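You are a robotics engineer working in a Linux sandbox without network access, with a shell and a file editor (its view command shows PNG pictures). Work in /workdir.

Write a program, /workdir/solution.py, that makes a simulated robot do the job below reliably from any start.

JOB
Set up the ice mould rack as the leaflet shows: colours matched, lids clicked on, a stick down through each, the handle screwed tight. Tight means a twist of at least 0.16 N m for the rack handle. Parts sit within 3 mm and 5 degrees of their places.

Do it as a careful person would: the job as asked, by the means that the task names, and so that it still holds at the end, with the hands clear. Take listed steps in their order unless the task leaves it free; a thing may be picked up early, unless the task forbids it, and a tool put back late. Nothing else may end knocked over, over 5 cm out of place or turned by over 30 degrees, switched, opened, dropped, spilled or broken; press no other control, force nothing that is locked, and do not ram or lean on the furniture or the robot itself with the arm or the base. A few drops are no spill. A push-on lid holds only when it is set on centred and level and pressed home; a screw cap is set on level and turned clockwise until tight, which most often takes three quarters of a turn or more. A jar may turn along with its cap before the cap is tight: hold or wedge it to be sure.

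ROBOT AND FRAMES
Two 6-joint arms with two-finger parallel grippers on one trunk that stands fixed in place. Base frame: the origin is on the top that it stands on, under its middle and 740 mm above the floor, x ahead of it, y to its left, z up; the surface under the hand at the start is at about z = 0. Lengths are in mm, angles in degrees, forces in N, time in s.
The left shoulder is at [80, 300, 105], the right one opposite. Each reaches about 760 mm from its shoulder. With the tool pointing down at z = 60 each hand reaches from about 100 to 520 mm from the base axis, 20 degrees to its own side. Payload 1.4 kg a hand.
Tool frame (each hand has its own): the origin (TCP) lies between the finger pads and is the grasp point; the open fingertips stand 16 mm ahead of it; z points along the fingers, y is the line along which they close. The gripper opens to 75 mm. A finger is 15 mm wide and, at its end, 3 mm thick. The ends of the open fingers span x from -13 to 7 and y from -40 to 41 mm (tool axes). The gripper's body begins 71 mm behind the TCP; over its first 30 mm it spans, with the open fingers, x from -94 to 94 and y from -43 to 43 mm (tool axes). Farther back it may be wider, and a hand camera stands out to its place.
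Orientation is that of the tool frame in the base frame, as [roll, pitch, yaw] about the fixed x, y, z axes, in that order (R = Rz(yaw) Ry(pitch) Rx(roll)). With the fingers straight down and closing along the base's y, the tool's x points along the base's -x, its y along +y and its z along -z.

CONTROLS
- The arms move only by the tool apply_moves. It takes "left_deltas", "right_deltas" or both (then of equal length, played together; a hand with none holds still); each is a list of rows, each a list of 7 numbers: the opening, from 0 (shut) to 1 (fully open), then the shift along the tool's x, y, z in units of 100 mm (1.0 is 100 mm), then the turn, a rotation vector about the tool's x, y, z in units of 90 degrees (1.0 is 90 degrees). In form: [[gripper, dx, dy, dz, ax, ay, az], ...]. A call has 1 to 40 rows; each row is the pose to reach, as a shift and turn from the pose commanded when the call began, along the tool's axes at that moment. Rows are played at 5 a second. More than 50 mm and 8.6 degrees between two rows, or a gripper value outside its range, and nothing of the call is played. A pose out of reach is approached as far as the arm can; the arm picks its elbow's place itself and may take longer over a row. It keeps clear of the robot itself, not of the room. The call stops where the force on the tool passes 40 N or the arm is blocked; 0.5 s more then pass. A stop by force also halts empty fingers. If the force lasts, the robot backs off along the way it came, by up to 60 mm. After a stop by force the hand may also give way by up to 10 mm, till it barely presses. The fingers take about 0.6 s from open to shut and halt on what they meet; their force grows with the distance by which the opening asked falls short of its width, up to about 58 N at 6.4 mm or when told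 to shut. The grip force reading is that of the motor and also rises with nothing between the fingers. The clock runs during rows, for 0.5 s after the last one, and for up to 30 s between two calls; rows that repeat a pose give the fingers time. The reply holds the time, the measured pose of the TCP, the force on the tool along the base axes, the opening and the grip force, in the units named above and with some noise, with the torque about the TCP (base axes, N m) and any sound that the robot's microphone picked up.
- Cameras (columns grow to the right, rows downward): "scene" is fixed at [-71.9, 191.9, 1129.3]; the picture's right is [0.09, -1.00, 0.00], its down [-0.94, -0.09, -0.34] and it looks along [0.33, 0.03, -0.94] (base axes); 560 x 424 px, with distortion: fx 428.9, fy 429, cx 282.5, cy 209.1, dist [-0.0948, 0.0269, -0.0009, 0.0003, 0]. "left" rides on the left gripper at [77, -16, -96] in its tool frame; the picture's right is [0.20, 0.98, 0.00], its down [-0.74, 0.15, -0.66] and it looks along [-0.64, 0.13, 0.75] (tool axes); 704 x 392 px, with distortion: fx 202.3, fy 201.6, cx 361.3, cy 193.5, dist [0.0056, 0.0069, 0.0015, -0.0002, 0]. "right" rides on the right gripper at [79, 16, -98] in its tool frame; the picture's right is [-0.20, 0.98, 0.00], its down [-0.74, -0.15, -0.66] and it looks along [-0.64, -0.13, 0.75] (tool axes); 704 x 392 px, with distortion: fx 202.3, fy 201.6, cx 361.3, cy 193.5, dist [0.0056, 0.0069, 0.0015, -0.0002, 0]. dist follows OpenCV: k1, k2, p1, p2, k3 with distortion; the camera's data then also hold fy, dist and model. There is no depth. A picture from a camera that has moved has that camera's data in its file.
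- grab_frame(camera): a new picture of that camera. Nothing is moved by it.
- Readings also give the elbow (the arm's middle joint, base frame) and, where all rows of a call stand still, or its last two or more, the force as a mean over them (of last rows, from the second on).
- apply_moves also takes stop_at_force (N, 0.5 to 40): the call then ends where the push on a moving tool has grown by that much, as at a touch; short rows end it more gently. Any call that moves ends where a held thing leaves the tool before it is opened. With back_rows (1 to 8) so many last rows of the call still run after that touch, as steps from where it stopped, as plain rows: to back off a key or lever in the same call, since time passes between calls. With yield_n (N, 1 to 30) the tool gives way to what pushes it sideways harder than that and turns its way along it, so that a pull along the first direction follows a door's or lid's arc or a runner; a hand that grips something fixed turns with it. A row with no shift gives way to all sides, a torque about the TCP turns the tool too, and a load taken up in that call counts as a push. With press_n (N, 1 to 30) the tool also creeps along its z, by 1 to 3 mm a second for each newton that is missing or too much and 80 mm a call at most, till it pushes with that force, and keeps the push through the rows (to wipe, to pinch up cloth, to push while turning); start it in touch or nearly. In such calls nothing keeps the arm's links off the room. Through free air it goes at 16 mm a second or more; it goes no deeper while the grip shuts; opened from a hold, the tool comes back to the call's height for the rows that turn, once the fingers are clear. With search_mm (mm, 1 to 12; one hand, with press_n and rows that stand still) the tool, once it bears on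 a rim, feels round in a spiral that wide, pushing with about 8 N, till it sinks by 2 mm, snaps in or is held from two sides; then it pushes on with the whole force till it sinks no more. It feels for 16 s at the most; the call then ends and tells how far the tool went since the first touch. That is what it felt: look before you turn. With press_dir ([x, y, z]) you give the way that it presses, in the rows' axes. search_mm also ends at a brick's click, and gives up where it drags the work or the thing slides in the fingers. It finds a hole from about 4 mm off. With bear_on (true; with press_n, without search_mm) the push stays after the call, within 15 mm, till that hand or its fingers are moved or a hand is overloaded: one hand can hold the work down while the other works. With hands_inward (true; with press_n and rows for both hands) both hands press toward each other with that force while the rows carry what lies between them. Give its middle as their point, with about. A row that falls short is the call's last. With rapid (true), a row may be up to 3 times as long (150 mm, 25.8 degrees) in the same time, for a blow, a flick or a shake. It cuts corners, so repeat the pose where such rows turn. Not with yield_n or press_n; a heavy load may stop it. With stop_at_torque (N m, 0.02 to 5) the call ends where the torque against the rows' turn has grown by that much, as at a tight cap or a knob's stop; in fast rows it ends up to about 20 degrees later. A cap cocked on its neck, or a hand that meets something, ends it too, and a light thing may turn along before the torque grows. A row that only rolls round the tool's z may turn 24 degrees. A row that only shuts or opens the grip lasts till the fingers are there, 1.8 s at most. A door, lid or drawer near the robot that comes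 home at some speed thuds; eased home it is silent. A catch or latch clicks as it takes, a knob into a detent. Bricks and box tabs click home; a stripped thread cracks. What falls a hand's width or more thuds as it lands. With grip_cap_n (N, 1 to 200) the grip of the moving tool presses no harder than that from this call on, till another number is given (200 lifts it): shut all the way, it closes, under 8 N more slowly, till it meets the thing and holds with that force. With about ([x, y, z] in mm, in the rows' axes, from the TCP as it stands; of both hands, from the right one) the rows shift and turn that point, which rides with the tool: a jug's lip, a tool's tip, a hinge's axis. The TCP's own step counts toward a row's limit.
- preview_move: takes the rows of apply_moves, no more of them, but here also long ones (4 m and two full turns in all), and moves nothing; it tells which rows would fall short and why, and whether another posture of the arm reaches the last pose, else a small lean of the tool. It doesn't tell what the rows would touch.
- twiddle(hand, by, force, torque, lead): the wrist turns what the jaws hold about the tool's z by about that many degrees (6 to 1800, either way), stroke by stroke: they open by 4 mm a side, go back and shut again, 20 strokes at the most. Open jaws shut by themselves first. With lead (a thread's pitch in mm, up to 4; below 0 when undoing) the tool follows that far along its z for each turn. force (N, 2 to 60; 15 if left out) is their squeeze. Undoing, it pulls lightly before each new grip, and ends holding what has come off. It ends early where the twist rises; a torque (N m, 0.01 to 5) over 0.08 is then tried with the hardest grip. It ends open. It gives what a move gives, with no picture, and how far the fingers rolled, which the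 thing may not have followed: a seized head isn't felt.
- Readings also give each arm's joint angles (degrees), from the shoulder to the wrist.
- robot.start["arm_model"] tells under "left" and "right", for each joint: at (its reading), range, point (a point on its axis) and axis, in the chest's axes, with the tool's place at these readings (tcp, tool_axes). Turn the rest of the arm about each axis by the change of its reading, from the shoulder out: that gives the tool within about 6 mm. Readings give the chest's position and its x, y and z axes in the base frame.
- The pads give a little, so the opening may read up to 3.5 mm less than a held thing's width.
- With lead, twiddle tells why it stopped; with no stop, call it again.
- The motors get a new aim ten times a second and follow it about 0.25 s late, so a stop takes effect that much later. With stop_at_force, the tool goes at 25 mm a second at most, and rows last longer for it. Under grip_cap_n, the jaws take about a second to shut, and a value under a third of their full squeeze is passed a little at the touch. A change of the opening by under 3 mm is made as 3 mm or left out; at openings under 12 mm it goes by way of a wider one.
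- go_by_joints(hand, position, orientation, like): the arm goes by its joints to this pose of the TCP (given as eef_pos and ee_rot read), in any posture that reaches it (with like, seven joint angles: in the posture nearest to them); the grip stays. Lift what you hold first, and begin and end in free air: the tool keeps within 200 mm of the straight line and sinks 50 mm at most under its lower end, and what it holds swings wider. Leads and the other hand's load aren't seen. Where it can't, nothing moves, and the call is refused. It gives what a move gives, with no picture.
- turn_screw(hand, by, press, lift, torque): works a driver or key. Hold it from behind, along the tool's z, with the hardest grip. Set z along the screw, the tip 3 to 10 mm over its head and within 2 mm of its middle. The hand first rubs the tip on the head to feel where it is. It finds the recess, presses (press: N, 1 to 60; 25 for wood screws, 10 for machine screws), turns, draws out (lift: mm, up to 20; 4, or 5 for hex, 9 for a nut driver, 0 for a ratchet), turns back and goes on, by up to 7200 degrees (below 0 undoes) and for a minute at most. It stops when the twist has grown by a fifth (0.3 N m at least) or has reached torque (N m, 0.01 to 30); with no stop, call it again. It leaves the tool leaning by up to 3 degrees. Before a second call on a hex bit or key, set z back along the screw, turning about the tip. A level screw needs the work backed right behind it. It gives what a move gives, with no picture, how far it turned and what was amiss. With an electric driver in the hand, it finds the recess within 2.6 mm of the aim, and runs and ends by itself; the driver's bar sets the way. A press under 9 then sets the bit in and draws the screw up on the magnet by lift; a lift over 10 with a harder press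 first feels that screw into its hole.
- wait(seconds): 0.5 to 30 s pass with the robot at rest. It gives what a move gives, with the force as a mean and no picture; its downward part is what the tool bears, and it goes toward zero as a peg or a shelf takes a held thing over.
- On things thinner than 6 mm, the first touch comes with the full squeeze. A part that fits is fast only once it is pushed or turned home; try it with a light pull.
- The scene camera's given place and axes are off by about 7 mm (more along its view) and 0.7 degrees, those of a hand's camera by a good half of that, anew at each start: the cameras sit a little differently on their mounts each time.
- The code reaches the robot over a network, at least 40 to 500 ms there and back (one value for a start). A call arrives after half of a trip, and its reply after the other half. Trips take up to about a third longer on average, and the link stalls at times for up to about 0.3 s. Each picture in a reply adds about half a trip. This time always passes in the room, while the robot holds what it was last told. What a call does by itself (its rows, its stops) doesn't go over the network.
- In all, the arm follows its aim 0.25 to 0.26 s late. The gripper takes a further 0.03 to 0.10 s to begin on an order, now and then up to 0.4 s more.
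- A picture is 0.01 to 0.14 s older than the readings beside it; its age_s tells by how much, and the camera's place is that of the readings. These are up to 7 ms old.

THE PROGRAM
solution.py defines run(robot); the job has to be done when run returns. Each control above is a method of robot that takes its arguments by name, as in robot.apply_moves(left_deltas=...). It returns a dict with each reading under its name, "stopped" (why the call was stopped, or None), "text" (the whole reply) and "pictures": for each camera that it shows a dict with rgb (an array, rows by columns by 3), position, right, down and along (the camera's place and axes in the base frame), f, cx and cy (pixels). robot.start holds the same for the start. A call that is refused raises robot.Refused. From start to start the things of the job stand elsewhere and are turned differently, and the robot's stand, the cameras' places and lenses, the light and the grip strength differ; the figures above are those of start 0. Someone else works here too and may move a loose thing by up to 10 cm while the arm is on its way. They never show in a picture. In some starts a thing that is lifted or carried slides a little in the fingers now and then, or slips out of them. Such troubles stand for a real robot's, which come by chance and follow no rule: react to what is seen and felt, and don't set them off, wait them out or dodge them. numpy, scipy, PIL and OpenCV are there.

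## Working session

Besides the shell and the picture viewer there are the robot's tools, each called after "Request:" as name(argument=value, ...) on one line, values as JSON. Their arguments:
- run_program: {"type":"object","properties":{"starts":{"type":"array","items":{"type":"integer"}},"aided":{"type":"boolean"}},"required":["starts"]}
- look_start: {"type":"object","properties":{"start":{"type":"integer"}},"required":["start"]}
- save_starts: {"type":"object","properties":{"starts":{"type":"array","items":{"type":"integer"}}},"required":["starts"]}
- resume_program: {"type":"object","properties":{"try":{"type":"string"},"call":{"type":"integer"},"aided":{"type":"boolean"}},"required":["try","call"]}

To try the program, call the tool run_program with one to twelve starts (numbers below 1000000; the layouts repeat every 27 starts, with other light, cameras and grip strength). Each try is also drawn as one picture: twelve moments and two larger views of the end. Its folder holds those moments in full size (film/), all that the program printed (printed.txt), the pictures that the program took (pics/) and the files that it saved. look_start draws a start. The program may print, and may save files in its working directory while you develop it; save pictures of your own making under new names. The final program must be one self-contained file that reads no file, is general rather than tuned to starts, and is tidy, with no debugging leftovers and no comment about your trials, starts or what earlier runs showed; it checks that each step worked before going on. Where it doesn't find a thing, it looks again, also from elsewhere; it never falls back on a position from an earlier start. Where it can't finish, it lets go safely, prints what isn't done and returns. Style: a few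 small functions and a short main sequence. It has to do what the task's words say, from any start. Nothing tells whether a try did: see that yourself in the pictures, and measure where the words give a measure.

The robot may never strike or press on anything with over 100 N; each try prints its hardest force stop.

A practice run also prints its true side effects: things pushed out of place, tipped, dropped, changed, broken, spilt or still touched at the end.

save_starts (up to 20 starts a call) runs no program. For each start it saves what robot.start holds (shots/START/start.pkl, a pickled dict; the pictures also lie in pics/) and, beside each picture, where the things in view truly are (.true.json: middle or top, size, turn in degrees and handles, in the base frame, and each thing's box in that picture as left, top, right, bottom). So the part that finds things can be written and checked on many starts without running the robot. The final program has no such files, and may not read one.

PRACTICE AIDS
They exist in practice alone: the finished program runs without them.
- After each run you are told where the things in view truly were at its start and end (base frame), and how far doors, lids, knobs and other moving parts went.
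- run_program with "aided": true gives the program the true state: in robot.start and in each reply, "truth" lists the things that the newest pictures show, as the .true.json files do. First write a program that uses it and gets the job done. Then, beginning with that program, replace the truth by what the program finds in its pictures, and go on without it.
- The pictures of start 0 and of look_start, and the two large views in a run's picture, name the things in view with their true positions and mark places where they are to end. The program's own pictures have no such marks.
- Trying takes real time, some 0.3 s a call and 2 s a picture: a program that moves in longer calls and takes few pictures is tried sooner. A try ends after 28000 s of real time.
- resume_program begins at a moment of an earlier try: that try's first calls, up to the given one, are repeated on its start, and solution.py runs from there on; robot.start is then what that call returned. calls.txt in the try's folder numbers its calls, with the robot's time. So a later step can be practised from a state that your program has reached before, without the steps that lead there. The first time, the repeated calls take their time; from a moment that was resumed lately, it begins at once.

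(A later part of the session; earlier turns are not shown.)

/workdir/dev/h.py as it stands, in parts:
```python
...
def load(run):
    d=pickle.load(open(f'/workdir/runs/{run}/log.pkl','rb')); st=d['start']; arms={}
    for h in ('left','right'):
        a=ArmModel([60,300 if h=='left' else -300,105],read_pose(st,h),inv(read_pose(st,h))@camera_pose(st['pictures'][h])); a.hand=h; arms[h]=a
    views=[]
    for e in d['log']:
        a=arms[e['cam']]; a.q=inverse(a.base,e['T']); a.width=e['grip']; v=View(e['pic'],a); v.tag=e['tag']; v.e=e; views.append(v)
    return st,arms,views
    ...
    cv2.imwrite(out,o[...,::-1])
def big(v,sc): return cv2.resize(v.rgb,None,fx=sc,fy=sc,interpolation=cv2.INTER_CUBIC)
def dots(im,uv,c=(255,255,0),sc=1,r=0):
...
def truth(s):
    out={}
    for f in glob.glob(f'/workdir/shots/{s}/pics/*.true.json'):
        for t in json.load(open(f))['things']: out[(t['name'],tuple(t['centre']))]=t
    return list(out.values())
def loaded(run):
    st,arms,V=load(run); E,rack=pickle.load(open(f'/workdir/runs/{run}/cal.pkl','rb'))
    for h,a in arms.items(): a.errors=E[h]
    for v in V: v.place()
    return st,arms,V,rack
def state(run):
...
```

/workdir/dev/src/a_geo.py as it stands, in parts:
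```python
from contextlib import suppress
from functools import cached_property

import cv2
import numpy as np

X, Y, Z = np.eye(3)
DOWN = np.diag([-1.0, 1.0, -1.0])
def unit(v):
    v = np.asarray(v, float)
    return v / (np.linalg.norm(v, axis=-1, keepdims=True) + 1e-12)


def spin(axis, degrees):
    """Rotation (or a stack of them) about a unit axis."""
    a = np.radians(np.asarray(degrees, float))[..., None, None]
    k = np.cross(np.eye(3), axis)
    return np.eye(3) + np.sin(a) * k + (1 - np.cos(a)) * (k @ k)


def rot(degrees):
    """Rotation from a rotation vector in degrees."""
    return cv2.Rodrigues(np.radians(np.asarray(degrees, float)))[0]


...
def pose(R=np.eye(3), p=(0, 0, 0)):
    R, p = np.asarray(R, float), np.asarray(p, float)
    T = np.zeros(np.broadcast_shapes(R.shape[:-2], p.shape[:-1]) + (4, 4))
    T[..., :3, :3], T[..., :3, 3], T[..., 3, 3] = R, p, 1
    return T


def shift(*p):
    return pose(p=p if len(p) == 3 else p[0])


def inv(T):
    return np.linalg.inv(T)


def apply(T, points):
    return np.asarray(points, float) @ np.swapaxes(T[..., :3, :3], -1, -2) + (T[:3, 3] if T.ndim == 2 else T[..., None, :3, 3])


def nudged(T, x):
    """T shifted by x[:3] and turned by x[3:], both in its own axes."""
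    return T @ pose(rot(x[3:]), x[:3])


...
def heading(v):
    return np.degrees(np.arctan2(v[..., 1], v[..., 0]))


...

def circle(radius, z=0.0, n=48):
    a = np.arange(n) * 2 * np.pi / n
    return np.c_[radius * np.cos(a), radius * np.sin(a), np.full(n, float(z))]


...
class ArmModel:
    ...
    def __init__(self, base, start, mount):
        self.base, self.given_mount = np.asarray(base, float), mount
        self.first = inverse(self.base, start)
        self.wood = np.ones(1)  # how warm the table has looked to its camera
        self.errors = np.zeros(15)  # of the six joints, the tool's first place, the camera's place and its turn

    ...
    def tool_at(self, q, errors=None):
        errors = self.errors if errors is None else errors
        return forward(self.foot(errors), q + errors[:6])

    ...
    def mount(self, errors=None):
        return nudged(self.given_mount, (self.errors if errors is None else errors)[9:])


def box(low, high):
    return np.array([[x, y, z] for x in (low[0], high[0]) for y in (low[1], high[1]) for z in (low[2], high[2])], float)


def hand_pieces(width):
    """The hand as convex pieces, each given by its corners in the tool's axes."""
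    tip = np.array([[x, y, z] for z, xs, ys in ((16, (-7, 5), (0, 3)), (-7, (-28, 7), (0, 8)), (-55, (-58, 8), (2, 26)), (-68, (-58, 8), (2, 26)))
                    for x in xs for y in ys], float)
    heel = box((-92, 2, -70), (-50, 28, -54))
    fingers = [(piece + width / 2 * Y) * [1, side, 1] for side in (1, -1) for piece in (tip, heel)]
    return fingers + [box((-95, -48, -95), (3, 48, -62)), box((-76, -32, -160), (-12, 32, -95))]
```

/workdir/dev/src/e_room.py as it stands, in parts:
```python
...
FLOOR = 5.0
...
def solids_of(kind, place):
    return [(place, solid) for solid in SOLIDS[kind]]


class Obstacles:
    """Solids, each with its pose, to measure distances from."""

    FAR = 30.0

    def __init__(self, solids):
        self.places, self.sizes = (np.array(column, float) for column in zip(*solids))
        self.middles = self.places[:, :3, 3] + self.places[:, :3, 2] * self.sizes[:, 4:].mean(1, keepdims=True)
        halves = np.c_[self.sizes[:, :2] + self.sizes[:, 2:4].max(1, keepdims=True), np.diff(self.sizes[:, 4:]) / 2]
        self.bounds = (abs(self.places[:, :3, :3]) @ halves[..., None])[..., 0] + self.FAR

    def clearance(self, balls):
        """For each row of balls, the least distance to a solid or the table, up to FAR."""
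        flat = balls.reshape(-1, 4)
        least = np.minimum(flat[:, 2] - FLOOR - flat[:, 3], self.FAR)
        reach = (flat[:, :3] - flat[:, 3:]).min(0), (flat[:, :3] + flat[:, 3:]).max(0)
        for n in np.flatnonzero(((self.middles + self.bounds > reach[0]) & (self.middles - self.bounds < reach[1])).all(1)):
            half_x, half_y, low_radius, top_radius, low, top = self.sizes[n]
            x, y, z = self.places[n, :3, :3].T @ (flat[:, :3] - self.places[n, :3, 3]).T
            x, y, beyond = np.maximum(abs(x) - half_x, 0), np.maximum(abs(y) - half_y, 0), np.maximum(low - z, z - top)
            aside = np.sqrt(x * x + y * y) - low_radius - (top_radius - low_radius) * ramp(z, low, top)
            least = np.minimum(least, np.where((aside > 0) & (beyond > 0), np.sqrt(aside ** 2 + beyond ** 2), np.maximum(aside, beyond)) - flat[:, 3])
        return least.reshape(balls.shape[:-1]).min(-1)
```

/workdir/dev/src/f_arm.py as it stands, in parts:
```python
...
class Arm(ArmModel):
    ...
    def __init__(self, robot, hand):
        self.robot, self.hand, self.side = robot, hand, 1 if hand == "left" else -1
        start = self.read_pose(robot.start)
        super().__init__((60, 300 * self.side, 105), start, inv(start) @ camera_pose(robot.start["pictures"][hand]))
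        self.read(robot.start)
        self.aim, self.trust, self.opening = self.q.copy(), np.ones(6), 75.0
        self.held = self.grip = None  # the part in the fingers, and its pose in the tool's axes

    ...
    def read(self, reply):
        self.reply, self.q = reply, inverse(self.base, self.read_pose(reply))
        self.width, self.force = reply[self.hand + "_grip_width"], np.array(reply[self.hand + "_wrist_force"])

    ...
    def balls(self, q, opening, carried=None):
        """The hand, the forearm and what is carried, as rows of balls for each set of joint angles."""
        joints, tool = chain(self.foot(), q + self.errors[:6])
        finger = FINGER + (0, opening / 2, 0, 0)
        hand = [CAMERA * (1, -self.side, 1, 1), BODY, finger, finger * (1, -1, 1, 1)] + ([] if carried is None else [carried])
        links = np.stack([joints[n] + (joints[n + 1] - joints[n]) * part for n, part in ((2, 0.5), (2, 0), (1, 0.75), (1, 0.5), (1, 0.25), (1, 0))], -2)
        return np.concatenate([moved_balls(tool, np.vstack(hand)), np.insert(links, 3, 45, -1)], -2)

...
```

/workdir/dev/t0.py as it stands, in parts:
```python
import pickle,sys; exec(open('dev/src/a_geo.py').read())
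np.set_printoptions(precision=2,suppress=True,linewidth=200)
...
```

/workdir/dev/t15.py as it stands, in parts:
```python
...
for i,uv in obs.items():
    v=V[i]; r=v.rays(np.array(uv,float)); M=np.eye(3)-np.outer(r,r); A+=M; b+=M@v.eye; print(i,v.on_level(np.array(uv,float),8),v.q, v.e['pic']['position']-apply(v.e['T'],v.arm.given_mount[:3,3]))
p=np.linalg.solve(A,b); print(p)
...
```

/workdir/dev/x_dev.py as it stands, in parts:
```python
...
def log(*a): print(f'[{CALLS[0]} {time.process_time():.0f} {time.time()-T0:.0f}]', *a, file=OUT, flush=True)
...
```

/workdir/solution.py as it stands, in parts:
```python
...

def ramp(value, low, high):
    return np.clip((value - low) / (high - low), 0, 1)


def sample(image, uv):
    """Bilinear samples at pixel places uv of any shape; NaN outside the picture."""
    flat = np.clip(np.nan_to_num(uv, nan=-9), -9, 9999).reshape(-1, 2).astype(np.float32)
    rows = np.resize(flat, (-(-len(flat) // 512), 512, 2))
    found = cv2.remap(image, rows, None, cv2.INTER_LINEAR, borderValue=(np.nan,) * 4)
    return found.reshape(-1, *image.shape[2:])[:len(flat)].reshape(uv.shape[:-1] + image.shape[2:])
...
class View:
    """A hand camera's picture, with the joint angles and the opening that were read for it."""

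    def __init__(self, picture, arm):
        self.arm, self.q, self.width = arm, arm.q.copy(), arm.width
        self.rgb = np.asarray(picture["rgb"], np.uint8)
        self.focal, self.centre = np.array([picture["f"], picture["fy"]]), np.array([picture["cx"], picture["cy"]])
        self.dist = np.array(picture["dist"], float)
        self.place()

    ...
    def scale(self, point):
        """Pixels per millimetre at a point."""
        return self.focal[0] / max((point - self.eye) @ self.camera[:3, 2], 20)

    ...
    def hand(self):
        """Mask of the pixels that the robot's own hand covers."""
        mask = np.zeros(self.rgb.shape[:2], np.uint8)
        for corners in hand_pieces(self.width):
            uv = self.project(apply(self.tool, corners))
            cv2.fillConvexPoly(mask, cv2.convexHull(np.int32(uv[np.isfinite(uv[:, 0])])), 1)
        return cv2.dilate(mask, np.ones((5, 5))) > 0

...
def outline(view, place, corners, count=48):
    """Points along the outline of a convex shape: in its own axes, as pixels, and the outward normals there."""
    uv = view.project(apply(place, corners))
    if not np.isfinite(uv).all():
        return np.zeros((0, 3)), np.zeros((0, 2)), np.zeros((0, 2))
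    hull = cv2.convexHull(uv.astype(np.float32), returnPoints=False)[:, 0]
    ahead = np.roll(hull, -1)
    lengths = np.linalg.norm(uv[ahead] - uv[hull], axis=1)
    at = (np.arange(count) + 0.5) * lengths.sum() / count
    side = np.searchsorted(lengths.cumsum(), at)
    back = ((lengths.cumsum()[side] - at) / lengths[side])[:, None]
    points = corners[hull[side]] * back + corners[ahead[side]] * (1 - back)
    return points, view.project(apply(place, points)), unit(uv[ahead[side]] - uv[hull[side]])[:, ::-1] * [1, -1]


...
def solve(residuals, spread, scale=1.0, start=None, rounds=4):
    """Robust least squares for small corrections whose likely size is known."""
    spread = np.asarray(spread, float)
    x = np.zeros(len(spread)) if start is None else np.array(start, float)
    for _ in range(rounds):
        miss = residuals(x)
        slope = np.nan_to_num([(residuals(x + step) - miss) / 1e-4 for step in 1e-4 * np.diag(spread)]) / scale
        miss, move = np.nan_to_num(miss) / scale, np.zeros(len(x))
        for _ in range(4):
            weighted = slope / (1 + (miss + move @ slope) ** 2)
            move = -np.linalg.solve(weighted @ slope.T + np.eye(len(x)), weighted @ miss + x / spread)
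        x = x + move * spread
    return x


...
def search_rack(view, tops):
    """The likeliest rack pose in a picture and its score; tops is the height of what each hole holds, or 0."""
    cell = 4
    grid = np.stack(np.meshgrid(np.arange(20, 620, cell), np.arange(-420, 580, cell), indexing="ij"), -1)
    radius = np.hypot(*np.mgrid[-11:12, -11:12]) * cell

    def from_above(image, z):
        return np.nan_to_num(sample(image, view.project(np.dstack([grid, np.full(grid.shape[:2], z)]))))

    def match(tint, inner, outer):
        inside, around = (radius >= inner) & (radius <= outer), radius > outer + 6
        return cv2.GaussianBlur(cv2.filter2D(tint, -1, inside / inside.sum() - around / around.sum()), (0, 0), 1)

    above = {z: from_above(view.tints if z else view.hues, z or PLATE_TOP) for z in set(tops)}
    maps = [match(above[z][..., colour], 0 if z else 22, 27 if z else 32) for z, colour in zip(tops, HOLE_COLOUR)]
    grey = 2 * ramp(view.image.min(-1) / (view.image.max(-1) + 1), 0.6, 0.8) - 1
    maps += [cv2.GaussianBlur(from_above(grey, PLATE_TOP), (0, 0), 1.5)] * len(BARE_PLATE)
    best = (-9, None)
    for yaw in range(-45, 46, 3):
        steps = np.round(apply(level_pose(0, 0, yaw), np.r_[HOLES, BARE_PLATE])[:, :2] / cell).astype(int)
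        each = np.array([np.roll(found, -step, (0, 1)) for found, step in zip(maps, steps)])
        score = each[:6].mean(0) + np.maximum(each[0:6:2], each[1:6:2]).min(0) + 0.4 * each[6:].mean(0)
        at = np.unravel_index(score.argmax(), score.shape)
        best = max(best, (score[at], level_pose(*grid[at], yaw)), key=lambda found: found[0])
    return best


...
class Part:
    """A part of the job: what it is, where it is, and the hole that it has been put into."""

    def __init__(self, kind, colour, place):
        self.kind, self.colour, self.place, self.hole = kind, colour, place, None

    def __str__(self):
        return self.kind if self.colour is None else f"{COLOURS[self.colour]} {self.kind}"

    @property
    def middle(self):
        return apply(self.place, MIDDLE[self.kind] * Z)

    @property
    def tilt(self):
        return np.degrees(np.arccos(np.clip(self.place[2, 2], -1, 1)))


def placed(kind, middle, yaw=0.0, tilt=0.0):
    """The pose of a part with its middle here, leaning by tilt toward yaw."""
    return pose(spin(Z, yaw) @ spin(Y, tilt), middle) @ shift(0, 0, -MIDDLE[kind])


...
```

```bash
cd /workdir/dev; cp -r src src_v1; python3 - <<'E'
s=open('src/a_geo.py').read()
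s=s.replace("from functools import cached_property\n","").replace("import numpy as np\n","import numpy as np\nfrom scipy import ndimage\n")
s=s.replace("        self.wood = np.ones(1)  # how warm the table has looked to its camera\n","")
s=s.replace('''def circle(''','''def ramp(value, low, high):
    return np.clip((value - low) / (high - low), 0, 1)


def grid(*ranges):
    return np.stack(np.meshgrid(*ranges, indexing="ij"), -1).astype(float)


def circle(''')
s=s.replace('''    return np.array([[x, y, z] for x in (low[0], high[0]) for y in (low[1], high[1]) for z in (low[2], high[2])], float)''','''    return grid(*zip(low, high)).reshape(-1, 3)''')
open('src/a_geo.py','w').write(s)
E
cat > src/b_view.py <<'E'


# ---------------------------------------------------------------- pictures

PURPLE, ORANGE, GREEN, STEEL, PALE = range(5)
COLOURS = ("purple ", "orange ", "green ", "", "")


def balanced(rgb):
    """A picture with its grain smoothed and the light's own colour taken out."""
    rgb = cv2.GaussianBlur(np.float32(rgb), (0, 0), 0.65)
    some = rgb[::3, ::3].reshape(-1, 3)
    greys = some[(some.min(1) > 0.68 * some.max(1)) & (some.max(1) < 245) & (some.max(1) > 40)]
    cast = np.median(greys / greys.mean(1, keepdims=True), 0) if len(greys) > 200 else np.ones(3)
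    return np.uint8(np.clip(rgb / (1 + (cast - 1) * ramp(rgb.max(-1, keepdims=True), 250, 210)) + 0.5, 0, 255))


def brightness(rgb):
    return rgb.mean(-1)


def chroma(rgb):
    return np.ptp(rgb, axis=-1)


def greyness(rgb):
    return ramp(chroma(rgb) / (rgb.max(-1) + 15), 0.32, 0.15)


def warmth(rgb):
    return (rgb[..., 0] - rgb[..., 2]) / np.interp(rgb[..., 1], [0, 30, 70, 130, 255], [25, 45, 70, 90, 90])


def yellowness(rgb):
    """About 0.5 for the table's wood, and 0.7 for that of the boards and sticks."""
    return (rgb[..., 1] - rgb[..., 2]) / np.maximum(rgb[..., 0] - rgb[..., 2], 1)


def hue(rgb, colour):
    """How near the hue is to purple, orange or green, from 0 to 1, however pale it is."""
    r, g, b = np.moveaxis(rgb, -1, 0)
    floor = 3 + 0.04 * g
    if colour == PURPLE:
        return ramp(b - g, floor, 2.5 * floor) * ramp(r - g, -0.1 * floor, floor) * ramp((b - g) / (abs(r - g) + 4), 0.45, 0.7)
    if colour == ORANGE:
        return ramp(r - b, 2 * floor, 4 * floor) * ramp(r - g, -floor, 0) * ramp(g - b, 0, floor)
    return ramp(g - b, floor, 3 * floor) * ramp(g - r, 0.1 * floor, floor)


def camera_pose(picture):
    u, _, v = np.linalg.svd(np.c_[picture["right"], picture["down"], picture["along"]])
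    return pose(u @ v, picture["position"])


class View:
    """A hand camera's picture, with the joint angles and the opening that were read for it."""

    TABLE = grid(range(20, 500, 8), range(-300, 500, 8), [0])

    def __init__(self, picture, arm):
        self.arm, self.q, self.width = arm, arm.q.copy(), arm.width
        self.focal, self.centre = np.array([picture["f"], picture["fy"]]), np.array([picture["cx"], picture["cy"]])
        self.dist = np.array(picture["dist"], float)
        self.pixels = cv2.cvtColor(balanced(picture["rgb"]), cv2.COLOR_RGB2RGBA)
        self.place()
        table = warmth(self.at(self.TABLE))
        arm.wood = np.r_[arm.wood, table[table > 0.45]][-20000:]
        self.wood = np.median(arm.wood)

    def place(self):
        """Works out where the camera was, and blanks the pixels that the robot's own hand covers."""
        self.tool = self.arm.tool_at(self.q)
        self.camera = self.tool @ self.arm.mount()
        self.eye = self.camera[:3, 3]
        mask = np.full(self.pixels.shape[:2], 255, np.uint8)
        for corners in hand_pieces(self.width):
            uv = self.project(apply(self.tool, corners))
            cv2.fillConvexPoly(mask, cv2.convexHull(np.int32(uv[np.isfinite(uv[:, 0])])), 0)
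        self.pixels[..., 3] = cv2.erode(mask, np.ones((5, 5)))

    def project(self, points):
        p = (np.asarray(points, float) - self.eye) @ self.camera[:3, :3]
        depth = np.where(p[..., 2] > 0.3 * np.linalg.norm(p, axis=-1), p[..., 2], np.nan)
        x, y, (k1, k2, p1, p2, k3) = p[..., 0] / depth, p[..., 1] / depth, self.dist
        r = x * x + y * y
        grow = 1 + r * (k1 + r * (k2 + r * k3))
        bent = [x * grow + 2 * p1 * x * y + p2 * (r + 2 * x * x), y * grow + p1 * (r + 2 * y * y) + 2 * p2 * x * y]
        return np.stack(bent, -1) * self.focal + self.centre

    def on_level(self, uv, z):
        """Where the ray through a pixel meets the height z."""
        flat = cv2.undistortPoints(((uv - self.centre) / self.focal).reshape(1, 1, 2), np.eye(3), self.dist)
        ray = self.camera[:3, :3] @ np.r_[flat[0, 0], 1]
        return self.eye + ray * (z - self.eye[2]) / min(ray[2], -1e-3)

    def scale(self, point):
        """Pixels per millimetre at a point."""
        return self.focal[0] / max((point - self.eye) @ self.camera[:3, 2], 20)

    def colours(self, uv=None):
        """The colours at pixel places of any shape, or all of them; NaN outside the picture and on the hand."""
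        found = self.pixels
        if uv is not None:
            flat = np.clip(np.nan_to_num(uv, nan=-9), -9, 9999).reshape(-1, 2).astype(np.float32)
            found = cv2.remap(found, np.resize(flat, (len(flat) // 512 + 1, 512, 2)), None, cv2.INTER_LINEAR)
            found = found.reshape(-1, 4)[:len(flat)].reshape(*uv.shape[:-1], 4)
        return np.where(found[..., 3:] > 250, np.float32(found[..., :3]), np.float32("nan"))

    def at(self, points):
        return self.colours(self.project(points))

    def woodiness(self, rgb):
        yellow = yellowness(rgb)
        return ramp(yellow, 0.3, 0.4) * ramp(yellow, 1, 0.85) * ramp(warmth(rgb) / self.wood, 1.55, 1.3) * (1 - greyness(rgb))

    def tint(self, rgb, colour):
        """How well colours fit a part, from 0 to 1; orange has to stand out from the wood of the table."""
        if colour == PURPLE:
            r, g, b = np.moveaxis(rgb, -1, 0)
            return ramp((b - g + 0.2 * (r - g)) / (g + 15), 0.06, 0.2) * ramp((r - g) / (g + 15), 0.03, 0.15)
        if colour == ORANGE:
            return hue(rgb, ORANGE) * ramp(warmth(rgb) / self.wood, 1.25, 1.55)
        if colour == PALE:
            return self.woodiness(rgb) * ramp(yellowness(rgb), 0.55, 0.62)
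        return hue(rgb, GREEN) if colour == GREEN else greyness(rgb)


def edge_marks(view, points, uv, normal, reach, feature=None, sign=None, half=None):
    """Looks across an outline, reach pixels to each side, for a step. Gives marks (point, pixel found, normal) and the steps' heights.

    With a sign, only steps count where the feature falls (1) or rises (-1) along the normal.
    With half, it looks for a strip that is twice so many pixels wide."""
    steps = np.arange(-reach - 1, reach + 1.01, 0.5)

    def falls(uv):
        profile = view.colours(uv[:, None] + normal[:, None] * steps[:, None])
        profile = feature(profile) if feature else profile
        fall = profile[:, :-2] - profile[:, 2:]
        return np.linalg.norm(fall, axis=-1) if sign is None else np.maximum(fall * sign, 0)
    fall = falls(uv) if half is None else np.sqrt(falls(uv - normal * half) * falls(uv + normal * half))
    seen, fall, steps = np.isfinite(fall).all(1), np.nan_to_num(fall), steps[1:-1]
    best = (fall * (1 - 0.4 * (steps / (reach + 1)) ** 2)).argmax(1)
    height = fall[np.arange(len(best)), best]
    weight = np.maximum(fall - 0.4 * height[:, None], 0) * (abs(steps - steps[best, None]) <= 1.5)
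    offset = (weight * steps).sum(1) / (weight.sum(1) + 1e-9)
    return np.c_[points, uv + normal * offset[:, None], normal], np.where(seen, height, np.nan)


def outline(view, place, corners, count=48):
    """Points along the outline of a convex shape: in its own axes, as pixels, and the outward normals there."""
    uv = view.project(apply(place, corners))
    if not np.isfinite(uv).all():
        return np.zeros((0, 3)), np.zeros((0, 2)), np.zeros((0, 2))
    hull = cv2.convexHull(uv.astype(np.float32), returnPoints=False)[:, 0]
    ahead = np.roll(hull, -1)
    lengths = np.linalg.norm(uv[ahead] - uv[hull], axis=1)
    at = (np.arange(count) + 0.5) * lengths.sum() / count
    side = np.searchsorted(lengths.cumsum(), at)
    back = ((lengths.cumsum()[side] - at) / lengths[side])[:, None]
    points = corners[hull[side]] * back + corners[ahead[side]] * (1 - back)
    return points, view.project(apply(place, points)), unit(uv[ahead[side]] - uv[hull[side]])[:, ::-1] * [1, -1]


def line(view, place, points, direction):
    """Like an outline, for points on straight lines that run in this direction."""
    uv = view.project(apply(place, points))
    return points, uv, unit(view.project(apply(place, points + direction)) - uv)[:, ::-1] * [1, -1]


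def misses(view, marks, place):
    """How many pixels each mark lies off the thing's outline."""
    return ((view.project(apply(place, marks[:, :3])) - marks[:, 3:5]) * marks[:, 5:7]).sum(1)


def solve(residuals, spread, scale=1.0, start=None, rounds=4):
    """Robust least squares for small corrections whose likely size is known."""
    spread = np.asarray(spread, float)
    x = np.zeros(len(spread)) if start is None else np.array(start, float)
    for _ in range(rounds):
        miss = residuals(x)
        slope = np.nan_to_num([(residuals(x + step) - miss) / 1e-4 for step in 1e-4 * np.diag(spread)]) / scale
        miss, move = np.nan_to_num(miss) / scale, np.zeros(len(x))
        for _ in range(4):
            weighted = slope / (1 + (miss + move @ slope) ** 2)
            move = -np.linalg.solve(weighted @ slope.T + np.eye(len(x)), weighted @ miss + x / spread)
        x = x + move * spread
    return x


def fit(views, marks_of, place, pivot, spread, reaches):
    """Moves a thing's outline onto its edges in the pictures. The spread is for a shift and a turn in the pivot's axes."""
    x, relative = np.zeros(6), inv(pivot) @ place
    for reach in reaches:
        marks = [(view, marks_of(view, nudged(pivot, x) @ relative, reach)[0]) for view in views]
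        marks = [(view, found) for view, found in marks if len(found) >= 5]
        if not marks:
            break
        x = solve(lambda x: np.concatenate([misses(view, found, nudged(pivot, x) @ relative) for view, found in marks]), spread, reach / 2, x, 2)
    return nudged(pivot, x) @ relative


def agreement(view, marks_of, place, fewest=20):
    """The share of a thing's visible outline that lies on edges in the picture."""
    marks, count = marks_of(view, place, 3)
    return ramp(abs(misses(view, marks, place)) - view.scale(place[:3, 3]), 1.8, 0.4).sum() / max(count, fewest)
E
cat > src/c_rack.py <<'E'


# ---------------------------------------------------------------- the rack, and the arms' errors

# In the rack's axes y runs from the green holes to the purple ones, and z = 0 is the table.
PLATE_TOP, HOLE_RADIUS, RING_RADIUS, STUD_TOP = 48.0, 23.2, 30.7, 62.0
HOLES = np.array([[x, y, PLATE_TOP] for y in (76, 0, -76) for x in (46, -46)], float)
HOLE_COLOUR = np.repeat([PURPLE, ORANGE, GREEN], 2)
BARE_PLATE = np.array([[x, y, PLATE_TOP] for x, y in ((0, 38), (0, -38), (0, 105), (0, -105), (74, 38), (74, -38), (-74, 38), (-74, -38))], float)


def level_pose(x, y, yaw, z=0.0):
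    return pose(spin(Z, yaw), (x, y, z))


def search_rack(view, tops):
    """The likeliest rack pose in a picture and its score; tops is the height of what each hole holds, or 0."""
    cell = 4
    radius = np.hypot(*np.mgrid[-11:12, -11:12]) * cell
    table = grid(range(20, 620, cell), range(-420, 580, cell), [0])[:, :, 0]
    above = {z: view.at(table + (z or PLATE_TOP) * Z) for z in {0, *tops}}

    def match(z, colour):
        inside, around = (radius <= 27, radius > 33) if z else ((radius >= 22) & (radius <= 32), radius > 38)
        found = np.float32(np.nan_to_num(view.tint(above[z], colour) if z else hue(above[z], colour)))
        return cv2.GaussianBlur(cv2.filter2D(found, -1, inside / inside.sum() - around / around.sum()), (0, 0), 1)

    maps = [match(z, colour) for z, colour in zip(tops, HOLE_COLOUR)]
    maps += [cv2.GaussianBlur(np.nan_to_num(2 * greyness(above[0]) - 1), (0, 0), 1.5)] * len(BARE_PLATE)
    best = (-9, None)
    for yaw in range(-45, 46, 3):
        steps = np.round(apply(level_pose(0, 0, yaw), np.r_[HOLES, BARE_PLATE])[:, :2] / cell).astype(int)
        each = np.array([np.roll(found, -step, (0, 1)) for found, step in zip(maps, steps)])
        score = each[:6].mean(0) + np.maximum(each[0:6:2], each[1:6:2]).min(0) + 0.4 * each[6:].mean(0)
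        at = np.unravel_index(score.argmax(), score.shape)
        best = max(best, (score[at], level_pose(*table[at][:2], yaw)), key=lambda found: found[0])
    return best


def ring_marks(view, rack, reach, others=None):
    """Marks on the edges of the holes' coloured rings, and how many points of these are in view."""
    found, count = [], 0
    for hole, colour in zip(HOLES, HOLE_COLOUR):
        for radius, side in ((RING_RADIUS, 1), (HOLE_RADIUS, -1)):
            points, uv, normal = outline(view, rack, hole + circle(radius, n=96))
            marks, step = edge_marks(view, points, uv, normal * side, reach, chroma, 1)
            if others is not None:
                step[others.hide(apply(rack, points), view.eye)] = np.nan
            found.append(marks[(step > 10) & (hue(view.colours(marks[:, 3:5] - 1.5 * marks[:, 5:]), colour) > 0.5)])
            count += np.isfinite(step).sum()
    return np.vstack(found), count


def sight_rack(view, rack, slop):
    """The empty rack's pose as one picture shows it when the camera's aim may be off by slop degrees, or None."""
    probes = np.array([HOLES[:, None] + circle(radius, n=20) for radius in (27, 34, 18)]).reshape(-1, 3)
    for step, count in ((1.2, int(slop / 1.2)), (0.4, 2)):
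        turns = [rot([a * step, b * step, 0]) for a in range(-count, count + 1) for b in range(-count, count + 1)]
        places = view.camera @ pose(turns) @ inv(view.camera) @ rack
        seen = view.at(apply(places, probes)).reshape(len(places), 3, 3, -1, 3)
        rack = places[(sum(np.nansum(hue(seen[:, :, colour], colour), -1) for colour in range(3)) @ [1, -0.5, -0.5]).argmax()]
    for reach in (6, 5, 4, 3, 2, 2):
        rack = fit([view], ring_marks, rack, rack, [20, 20, 20, 5, 5, 5], [reach])
    marks = ring_marks(view, rack, 2)[0]
    marks = marks[abs(misses(view, marks, rack)) < 0.8]
    return rack if len(marks) > 130 and len(np.unique(np.round(marks[:, 1] / 76))) == 3 else None


def fit_arm(arm, sightings, rack, rack_spread):
    """The arm's errors and the step of the rack for which all sightings show one level rack, and each one's miss in mm."""
    corners = box((-70, -100, PLATE_TOP), (70, 100, PLATE_TOP))[::2]
    seen = [apply(inv(view.camera) @ place, corners) for view, place in sightings]
    q = np.array([view.q for view, _ in sightings])

    def residuals(x):
        cameras = arm.tool_at(q, x[:-3]) @ arm.mount(x[:-3])
        return (apply(inv(cameras) @ rack @ level_pose(*x[-3:]), corners) - seen).ravel()
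    spread, x = np.r_[arm.SPREAD, rack_spread], np.r_[arm.errors, 0, 0, 0]
    for scale in (20, 4, 1):
        x = solve(residuals, spread, scale, x)
    return x[:-3], level_pose(*x[-3:]), np.linalg.norm(residuals(x).reshape(len(q), -1, 3), axis=-1).mean(1)
E
cat > src/d_parts.py <<'E'


# ---------------------------------------------------------------- the parts

# A part's own origin is the middle of its foot, and z runs up through it. A lid's slot and a stick's width lie along x.
def drum(radius, low, high):
    return np.r_[circle(radius, low, 64), circle(radius, high, 64)]


MOULD_HEIGHT, MOUTH, DISC_RADIUS, DISC_TOP, LID_HEIGHT, STICK_LENGTH, STICK_PITCH = 70.0, 22.7, 27.5, 14.0, 25.0, 114.0, 36.0
SHAPES = {"mould": [np.r_[circle(17.5, 0, 64), circle(24.5, MOULD_HEIGHT, 64)]],
          "lid": [drum(DISC_RADIUS, 8, DISC_TOP), box((-10.5, -5.7, DISC_TOP), (10.5, 5.7, LID_HEIGHT))],
          "handle": [drum(16, 94, 116), drum(6.5, 0, 19), drum(4, 19, 94)]}
MIDDLE = {"mould": 37.0, "lid": 12.0, "stick": 57.0, "handle": 70.0}
BOARD = 8.0


def tilt_of(place):
    return np.degrees(np.arccos(np.clip(place[2, 2], -1, 1)))


def placed(kind, middle, yaw=0.0, tilt=0.0):
    """The pose of a part with its middle here, leaning by tilt toward yaw."""
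    return pose(spin(Z, yaw) @ spin(Y, tilt), middle) @ shift(0, 0, -MIDDLE[kind])


class Part:
    """A part of the job: what it is, where it is, and the hole that it has been put into."""

    def __init__(self, kind, colour, place):
        self.kind, self.colour, self.place, self.hole = kind, colour, place, None
        self.others = None  # the things that may hide it

    def __str__(self):
        return COLOURS[self.colour] + self.kind

    @property
    def middle(self):
        return apply(self.place, MIDDLE[self.kind] * Z)

    @property
    def tilt(self):
        return tilt_of(self.place)

    def hidden(self, view, points):
        return np.zeros(len(points), bool) if self.others is None else self.others.hide(points, view.eye)

    def silhouette(self, view, place, count):
        """The outlines of its pieces, without what lies within another piece."""
        pieces = [outline(view, place, corners, count // (1 + 2 * bool(n))) for n, corners in enumerate(SHAPES[self.kind])]
        points, uv, normal = (np.vstack(column) for column in zip(*pieces))
        within = [(((uv[:, None] - rim) * out).sum(-1) < -0.5).all(1) for _, rim, out in pieces if len(rim)]
        keep = ~np.any(within + [self.hidden(view, apply(place, points))], 0)
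        return points[keep], uv[keep], normal[keep]

    def edges(self, view, place, reach):
        """Steps along the silhouette, except where the same colour lies behind it."""
        points, uv, normal = self.silhouette(view, place, 64)
        weight = 120 * (reach > 2 or self.colour == STEEL)
        marks, step = edge_marks(view, points, uv, normal, reach, lambda rgb: np.dstack([rgb, weight * view.tint(rgb, self.colour)]))
        if self.hole is not None and self.colour != STEEL:
            step[view.tint(view.colours(uv + normal * (reach + 1)), self.colour) > 0.4] = np.nan
        return marks, step

    def rim(self, view, place, reach):
        """Steps in brightness round a mould's mouth, or along the near side of a lid's top."""
        radius, height, sign = (MOUTH, MOULD_HEIGHT, -1) if self.kind == "mould" else (DISC_RADIUS, DISC_TOP, 1)
        eye = unit(apply(inv(place), view.eye) - height * Z)
        points, uv, normal = outline(view, place, circle(radius, height, 64), 48)
        near = points @ unit(eye * (1, 1, 0)) > 0.3 * radius
        keep = (near | (self.kind == "mould" and reach <= 3)) & (eye[2] > 0.25) & ~self.hidden(view, apply(place, points))
        marks, step = edge_marks(view, points[keep], uv[keep], normal[keep], reach, brightness, sign)
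        return marks, 1.7 * step

    def strip(self, view, place, reach):
        """Marks on a stick's middle line and on its two ends."""
        points, uv, normal = line(view, place, np.outer(np.arange(5, STICK_LENGTH - 4, 3), Z), Z)
        half = sum(abs(((view.project(apply(place, points + side)) - uv) * normal).sum(1, keepdims=True)) for side in (5 * X, Y))
        middle = edge_marks(view, points, uv, normal, reach, half=np.maximum(half, 1.2))
        points, uv, normal = line(view, place, np.repeat([0 * Z, STICK_LENGTH * Z], 3, 0), Z)
        marks, step = (np.concatenate(column) for column in zip(middle, edge_marks(view, points, uv, normal[:, ::-1] * (1, -1), reach)))
        step[self.hidden(view, apply(place, marks[:, :3]))] = np.nan
        return marks, step

    def marks(self, view, place, reach):
        """Marks on the part's edges, and how many points of these are in view."""
        kinds = {"stick": [self.strip], "handle": [self.edges]}.get(self.kind, [self.edges, self.rim])
        marks, step = (np.concatenate(column) for column in zip(*(find(view, place, reach) for find in kinds)))
        return marks[step > 9], np.isfinite(step).sum()

    def colouring(self, view):
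        """How much more its inside has its colour than its surroundings do; None if too little of it is in view."""
        if self.kind == "stick":
            points = apply(self.place, np.outer(np.arange(5, STICK_LENGTH - 2, 3), Z))
            inside, outside = view.at(points[~self.hidden(view, points)]), None
        else:
            points, uv, normal = self.silhouette(view, self.place, 24)
            inside = view.at(apply(self.place, points * np.array([(0.75, 0.75, 1), (0.4, 0.4, 1)])[:, None] * 0.85 + 0.15 * MIDDLE[self.kind] * Z))
            outside = view.colours(uv + normal * (1.5 + 2 * view.scale(self.middle)))
        inside = view.tint(inside, self.colour)
        if np.isfinite(inside).sum() < (4 if outside is None else 16):
            return None
        around = [] if outside is None or self.hole is not None else view.tint(outside, self.colour)
        return np.nanmean(inside) - np.nansum(around) / max(np.isfinite(around).sum(), 1)

    def likeness(self, views):
        """How well the pictures that show its place agree that the part is there, from 0 to 1; None if none does."""
        scores = [ramp(colouring, 0, 0.7) * agreement(view, self.marks, self.place, 6 if self.kind == "stick" else 20)
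                  for view in views if (colouring := self.colouring(view)) is not None]
        return np.mean(sorted(scores)[len(scores) // 3:]) if scores else None

    def refit(self, views, spread=None, reaches=(8, 5, 3, 2), pivot=None):
        """Moves the part to where the pictures show it; unless told otherwise, as freely as a loose part can lie."""
        if spread is None:
            turns = {"lid": [4, 4, 0.01], "handle": [3, 3, 12]}.get(self.kind, [0.3, 0.3, 0.01] if self.tilt < 10 else [6, 6, 12])
            spread = [20, 20, 4, *turns]
        self.place = fit(views, self.marks, self.place, shift(self.middle) if pivot is None else pivot, spread, reaches)


def slot_pattern():
    """Points on a lid's boss, with weights that add up where its top is brighter than its funnel and its sides."""
    def frame(half_length, half_width, z):
        return np.array([[x, y, z] for x in np.linspace(-half_length, half_length, 7) for y in (-half_width, half_width)]
                        + [[x, y, z] for x in (-half_length, half_length) for y in (-half_width / 3, half_width / 3)])
    zones = [(frame(5, 0.7, LID_HEIGHT - 2), -1), (frame(9, 4.6, LID_HEIGHT), 1.6), (frame(12.2, 7.4, LID_HEIGHT), -0.6)]
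    return np.vstack([points for points, _ in zones]), np.concatenate([np.full(len(points), weight / len(points)) for points, weight in zones])


def find_slot(views, place, turns=range(0, 180, 5), reach=3.0):
    """A lid's pose, turned and shifted so that its slot is where the pictures show it."""
    points, weights = slot_pattern()
    steps = grid(*[np.linspace(-reach, reach, 9)] * 2, [0]).reshape(-1, 3)
    places = place @ pose(spin(Z, np.array(turns))[:, None], steps)
    scores = [np.nan_to_num(np.log(brightness(view.at(apply(places, points))) + 10) @ weights) for view in views]
    turn = sum(score.max(1) for score in scores).argmax()
    return places[turn, scores[0][turn].argmax()]


def blobs(view, colour):
    """The middles of the patches of a part's colour that are about as big as that part, or as the handle's knob."""
    rgb = view.colours()
    mask = view.tint(rgb, colour) > 0.5
    if colour == STEEL:
        mask = cv2.morphologyEx(np.uint8((brightness(rgb) < 0.55 * np.nanmedian(brightness(rgb))) & mask), cv2.MORPH_CLOSE, np.ones((5, 5)))
    _, _, stats, centres = cv2.connectedComponentsWithStats(np.uint8(mask), connectivity=4)
    low, high = (250, 3000) if colour == STEEL else (500, 9000)
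    spots = [(centre, area, view.on_level(centre, 25)) for centre, area in zip(centres[1:], stats[1:, 4]) if area > 50]
    return [(centre, spot) for centre, area, spot in spots if -120 < spot[0] < 660 and abs(spot[1]) < 820 and low < area / view.scale(spot) ** 2 < high]


def guesses(view, colour, centre, floor):
    """The parts and poses that might explain a blob, on a floor of this height."""
    if colour == STEEL:
        knob = view.on_level(centre, floor + 15)
        return [Part("handle", STEEL, pose(spin(Z, yaw) @ spin(Y, 88), knob) @ shift(0, 0, -105)) for yaw in range(0, 360, 4)]
    poses = [("lid", 12, 0, 0), ("mould", 37, 0, 0)] + [("mould", 21, yaw, 85) for yaw in range(0, 360, 30)]
    poses += [("mould", 32, yaw, 55) for yaw in range(0, 360, 60)]
    return [Part(kind, colour, placed(kind, view.on_level(centre, floor + z), yaw, tilt)) for kind, z, yaw, tilt in poses]


def nearest_views(views, point, count):
    showing = [view for view in views if np.isfinite(view.at(point + circle(22, n=6))[:, 0]).sum() >= 4]
    return sorted(showing, key=lambda view: np.linalg.norm(view.eye - point))[:count]


def explain(views, view, parts):
    """Those of the guesses that look best in one picture, fitted to the nearest ones, each with its score."""
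    ranked = sorted(((part.colouring(view) or 0, n) for n, part in enumerate(parts)), reverse=True)
    for part in [parts[n] for rank, (colouring, n) in enumerate(ranked) if colouring > 0.35 and (rank < 2 or parts[n].tilt < 1)]:
        near = nearest_views(views, part.middle, 4)
        if np.median([part.colouring(other) or 0 for other in near + [view]]) > 0.2:
            part.refit(near)
            yield part.likeness(near) or 0, part


def find_parts(views, colours, floors, others):
    """The moulds, lids and handles of these colours that the pictures show, the surest first.

    floors tells for a spot the heights at which a part may lie there."""
    found = []
    for colour in colours:
        seen = [(view, *blob) for view in views for blob in blobs(view, colour)]
        for view, centre, spot in sorted(seen, key=lambda blob: np.linalg.norm(blob[0].eye - blob[2])):
            sure = [apply(part.place, (105 if colour == STEEL else MIDDLE[part.kind]) * Z) for score, part in found if part.colour == colour and score > 0.65]
            if any(np.linalg.norm(view.project(point) - centre) < 22 * view.scale(spot) for point in sure):
                continue
            for floor in floors(spot):
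                parts = guesses(view, colour, centre, floor)
                for part in parts:
                    part.others = others if floor < PLATE_TOP else None
                found += [(score, part) for score, part in explain(views, view, parts) if -4 < part.middle[2] - floor < 50]
    kept = []
    for score, part in sorted(found, key=lambda one: -one[0]):
        if score > 0.4 and all(np.linalg.norm((part.middle - other.middle)[:2]) > 38 for other in kept):
            part.score = score
            kept.append(part)
    return kept


def find_row(views, slots):
    """The pose of the row of sticks that stand in these slots of their holder."""
    cell = 3
    table = grid(range(150, 560, cell), range(-500, 500, cell), [0])[:, :, 0]
    votes, seen = np.zeros((2, *table.shape[:2]))
    for view in views:
        near = np.linalg.norm(table - view.eye, axis=-1) < 520
        feet = table[near]
        aside = 9 * unit(np.cross(feet - view.eye, Z))
        for z in (75, 95, 112):
            middle, *flanks = (view.at(feet + z * Z + side * aside) for side in (0, -1, 1))
            contrast = np.min([np.linalg.norm(middle - flank, axis=-1) for flank in flanks], 0)
            votes[near] += np.nan_to_num(view.tint(middle, PALE) * ramp(contrast, 10, 40))
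            seen[near] += np.isfinite(contrast)
    votes = cv2.GaussianBlur(votes / (seen + 6), (0, 0), 0.7)
    best = (-1, None)
    for yaw in range(50, 131):
        steps = np.round(np.outer(slots, spin(Z, yaw)[:2, 0]) * STICK_PITCH / cell).astype(int)
        score = sum(np.roll(votes, -step, (0, 1)) for step in steps) * (1 - abs(yaw - 90) / 1000)
        at = np.unravel_index(score.argmax(), score.shape)
        best = max(best, (score[at], level_pose(*table[at][:2], yaw, BOARD)), key=lambda found: found[0])
    return best[1]


def row_marks(slots, others):
    """A function that gives the marks of all the sticks in the holder, in the row's axes."""
    stick = Part("stick", PALE, None)
    stick.others = others

    def marks_of(view, row, reach):
        each = [stick.marks(view, row @ shift(slot * STICK_PITCH * X), reach) for slot in slots]
        marks = [found + np.r_[slot * STICK_PITCH, np.zeros(6)] for slot, (found, _) in zip(slots, each)]
        return np.vstack(marks), sum(count for _, count in each)
    return marks_of
E
python3 - <<'E'
s=open('/workdir/dev/src/e_room.py').read()
i=s.index('class Obstacles')
s=s[:i]+'''class Obstacles:
    """Solids, each with its pose, and the clutter on the table, to measure distances from."""

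    FAR = 30.0

    def __init__(self, solids, clutter=None):
        self.places, self.sizes = (np.array(column, float) for column in zip(*solids))
        self.middles = self.places[:, :3, 3] + self.places[:, :3, 2] * self.sizes[:, 4:].mean(1, keepdims=True)
        halves = np.c_[self.sizes[:, :2] + self.sizes[:, 2:4].max(1, keepdims=True), np.diff(self.sizes[:, 4:]) / 2]
        self.bounds = (abs(self.places[:, :3, :3]) @ halves[..., None])[..., 0]
        self.clutter = clutter

    def distance(self, points, within):
        """How far each point is from the nearest solid, where that is within so far."""
        flat = points.reshape(-1, 3)
        least = np.full(len(flat), float(within))
        near = (self.middles + self.bounds > flat.min(0, initial=9999) - within) & (self.middles - self.bounds < flat.max(0, initial=-9999) + within)
        for n in np.flatnonzero(near.all(1)):
            half_x, half_y, low_radius, top_radius, low, top = self.sizes[n]
            x, y, z = self.places[n, :3, :3].T @ (flat - self.places[n, :3, 3]).T
            x, y, beyond = np.maximum(abs(x) - half_x, 0), np.maximum(abs(y) - half_y, 0), np.maximum(low - z, z - top)
            aside = np.sqrt(x * x + y * y) - low_radius - (top_radius - low_radius) * ramp(z, low, top)
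            least = np.minimum(least, np.where((aside > 0) & (beyond > 0), np.sqrt(aside ** 2 + beyond ** 2), np.maximum(aside, beyond)))
        return least.reshape(points.shape[:-1])

    def clearance(self, balls):
        """For each row of balls, the least distance to a solid, the clutter or the table, up to FAR."""
        least = np.minimum(self.distance(balls[..., :3], self.FAR + 45), balls[..., 2] - FLOOR)
        if self.clutter is not None:
            least = np.minimum(least, self.clutter.distance(balls[..., :3]))
        return np.minimum(least - balls[..., 3], self.FAR).min(-1)

    def hide(self, points, eye):
        """Which of the points a solid hides from the eye, or nearly."""
        depths = np.r_[5:60:4, 60:170:7]
        rays = points[:, None] + unit(eye - points)[:, None] * depths[:, None]
        return (self.distance(rays, 4) < np.minimum(depths / 5, 3)).any(1)
'''
open('/workdir/dev/src/e_room.py','w').write(s)
s=open('/workdir/dev/src/f_arm.py').read()
s=s.replace("        self.held = self.grip = None","        self.wood = np.ones(1)  # how warm the table has looked to its camera\n        self.held = self.grip = None")
open('/workdir/dev/src/f_arm.py','w').write(s)
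s=open('/workdir/dev/h.py').read()
s=s.replace("a.hand=h; arms[h]=a","a.hand=h; a.wood=np.ones(1); arms[h]=a").replace("cv2.resize(v.rgb,","cv2.resize(v.pixels[...,:3].copy(),")
open('/workdir/dev/h.py','w').write(s)
E
cat > t23.py <<'E'
exec(open('h.py').read())
import sys
for run in sys.argv[1:]:
    s=int(run.split('start')[1])
    if run.startswith('007'): st,arms,V,rack=loaded(run)
    else: d,arms,V=state(run); rack=d['rack']
    T=truth(s); S=np.array([t['centre'] for t in T if 'stick' in t['name']])
    t=time.time(); row=find_row(V,np.arange(6)-2.5); t1=time.time()-t
    mk=row_marks(np.arange(6)-2.5,Obstacles(solids_of('holder',row@shift(0,0,-8))+solids_of('rack',rack)))
    out=[]
    for h in arms:
        near=nearest_views([v for v in V if v.arm is arms[h]],row[:3,3]+80*Z,4)
        r2=fit(near,mk,row,row,[5,5,2,.01,.01,2],(5,3,2)); out+=[apply(r2,[[90,0,57]])[0]-S[0],heading(r2[:3,0]).round(1),np.round([agreement(v,mk,r2) for v in near],2)]
    print(s,'row',apply(row,[[90,0,57]])[0]-S[0],heading(row[:3,0]).round(1),*out,f'{t1:.1f}s')
E
python3 t23.py 010_start0 010_start6 010_start15 007_start{1,2,3,8,11,14,16,17,21,24}
```

```text
0 row [-2.  1.  0.] 90.0 [ 2.64 -3.01  0.92] 89.8 [0.78 0.42 0.53 0.98] [-4.07  0.3   1.87] 91.1 [0.97 0.49 0.84 0.82] 1.6s
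6 row [ 1. -2.  0.] 90.0 [ 1.84 -3.58  1.51] 89.4 [0.73 0.88 0.8  0.31] [-2.11 -1.82 -0.04] 90.8 [0.95 0.83 0.84 0.84] 1.8s
15 row [ 1. -2.  0.] 90.0 [ 1.58 -1.88  1.43] 89.3 [0.92 0.81 0.9  0.97] [-0.66  0.59 -1.87] 90.6 [0.64 0.99 0.94] 1.7s
1 row [-2.  1.  0.] 90.0 [-3.6   3.58  2.03] 89.6 [0.55 0.74 0.95 0.63] [-2.23  0.03  0.3 ] 89.6 [1.   0.99 0.89] 1.5s
2 row [1. 1. 0.] 90.0 [-1.41  1.05  3.69] 90.6 [0.98 0.91 0.44 0.93] [ 0.11 -0.7   0.73] 89.9 [0.95 0.98 0.99] 1.5s
3 row [ 4. -1.  0.] 90.0 [ 3.66 -1.47  3.02] 90.4 [0.98 0.87 0.78 0.97] [ 2.33 -1.94 -0.27] 89.9 [0.9  0.94 0.77] 1.4s
8 row [-2.  1.  0.] 90.0 [ 0.57 -1.55  2.22] 89.6 [0.98 0.97 0.93 0.96] [-1.07 -1.44  1.68] 89.3 [0.96 0.92] 1.6s
11 row [3. 0. 0.] 90.0 [ 3.43 -2.75  1.87] 90.0 [0.72 0.89 0.9  0.97] [ 1.59 -0.2  -1.47] 90.7 [0.98 0.97] 1.6s
14 row [ 1. -2.  0.] 90.0 [-4.04  5.75  6.22] 90.5 [0.77 0.68 0.95 0.89] [-2.11 -2.36  0.8 ] 90.1 [0.95 0.86 0.95 0.85] 1.6s
16 row [ 1. -2.  0.] 90.0 [ 0.53 -1.86  1.85] 89.2 [0.99 0.79 0.98 0.94] [-1.28 -0.96  3.55] 89.5 [0.94 0.93 0.85] 1.5s
17 row [-0.43  0.99  0.  ] 89.0 [-2.91  2.65  4.17] 89.8 [0.7  0.83 0.91 0.78] [-0.06 -0.38  0.74] 89.6 [0.53 0.91 0.97 0.88] 1.5s
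21 row [1. 1. 0.] 90.0 [-3.18  2.37  3.53] 90.9 [0.98 0.97 0.92 0.91] [-0.96 -1.37 -0.72] 90.0 [0.94 0.98] 1.5s
24 row [ 5. -1.  0.] 90.0 [0.36 0.62 2.56] 91.6 [0.87 0.99 0.94 0.86] [ 1.2  -1.39  0.54] 90.8 [0.95 0.98 0.91 0.83] 1.5s
```

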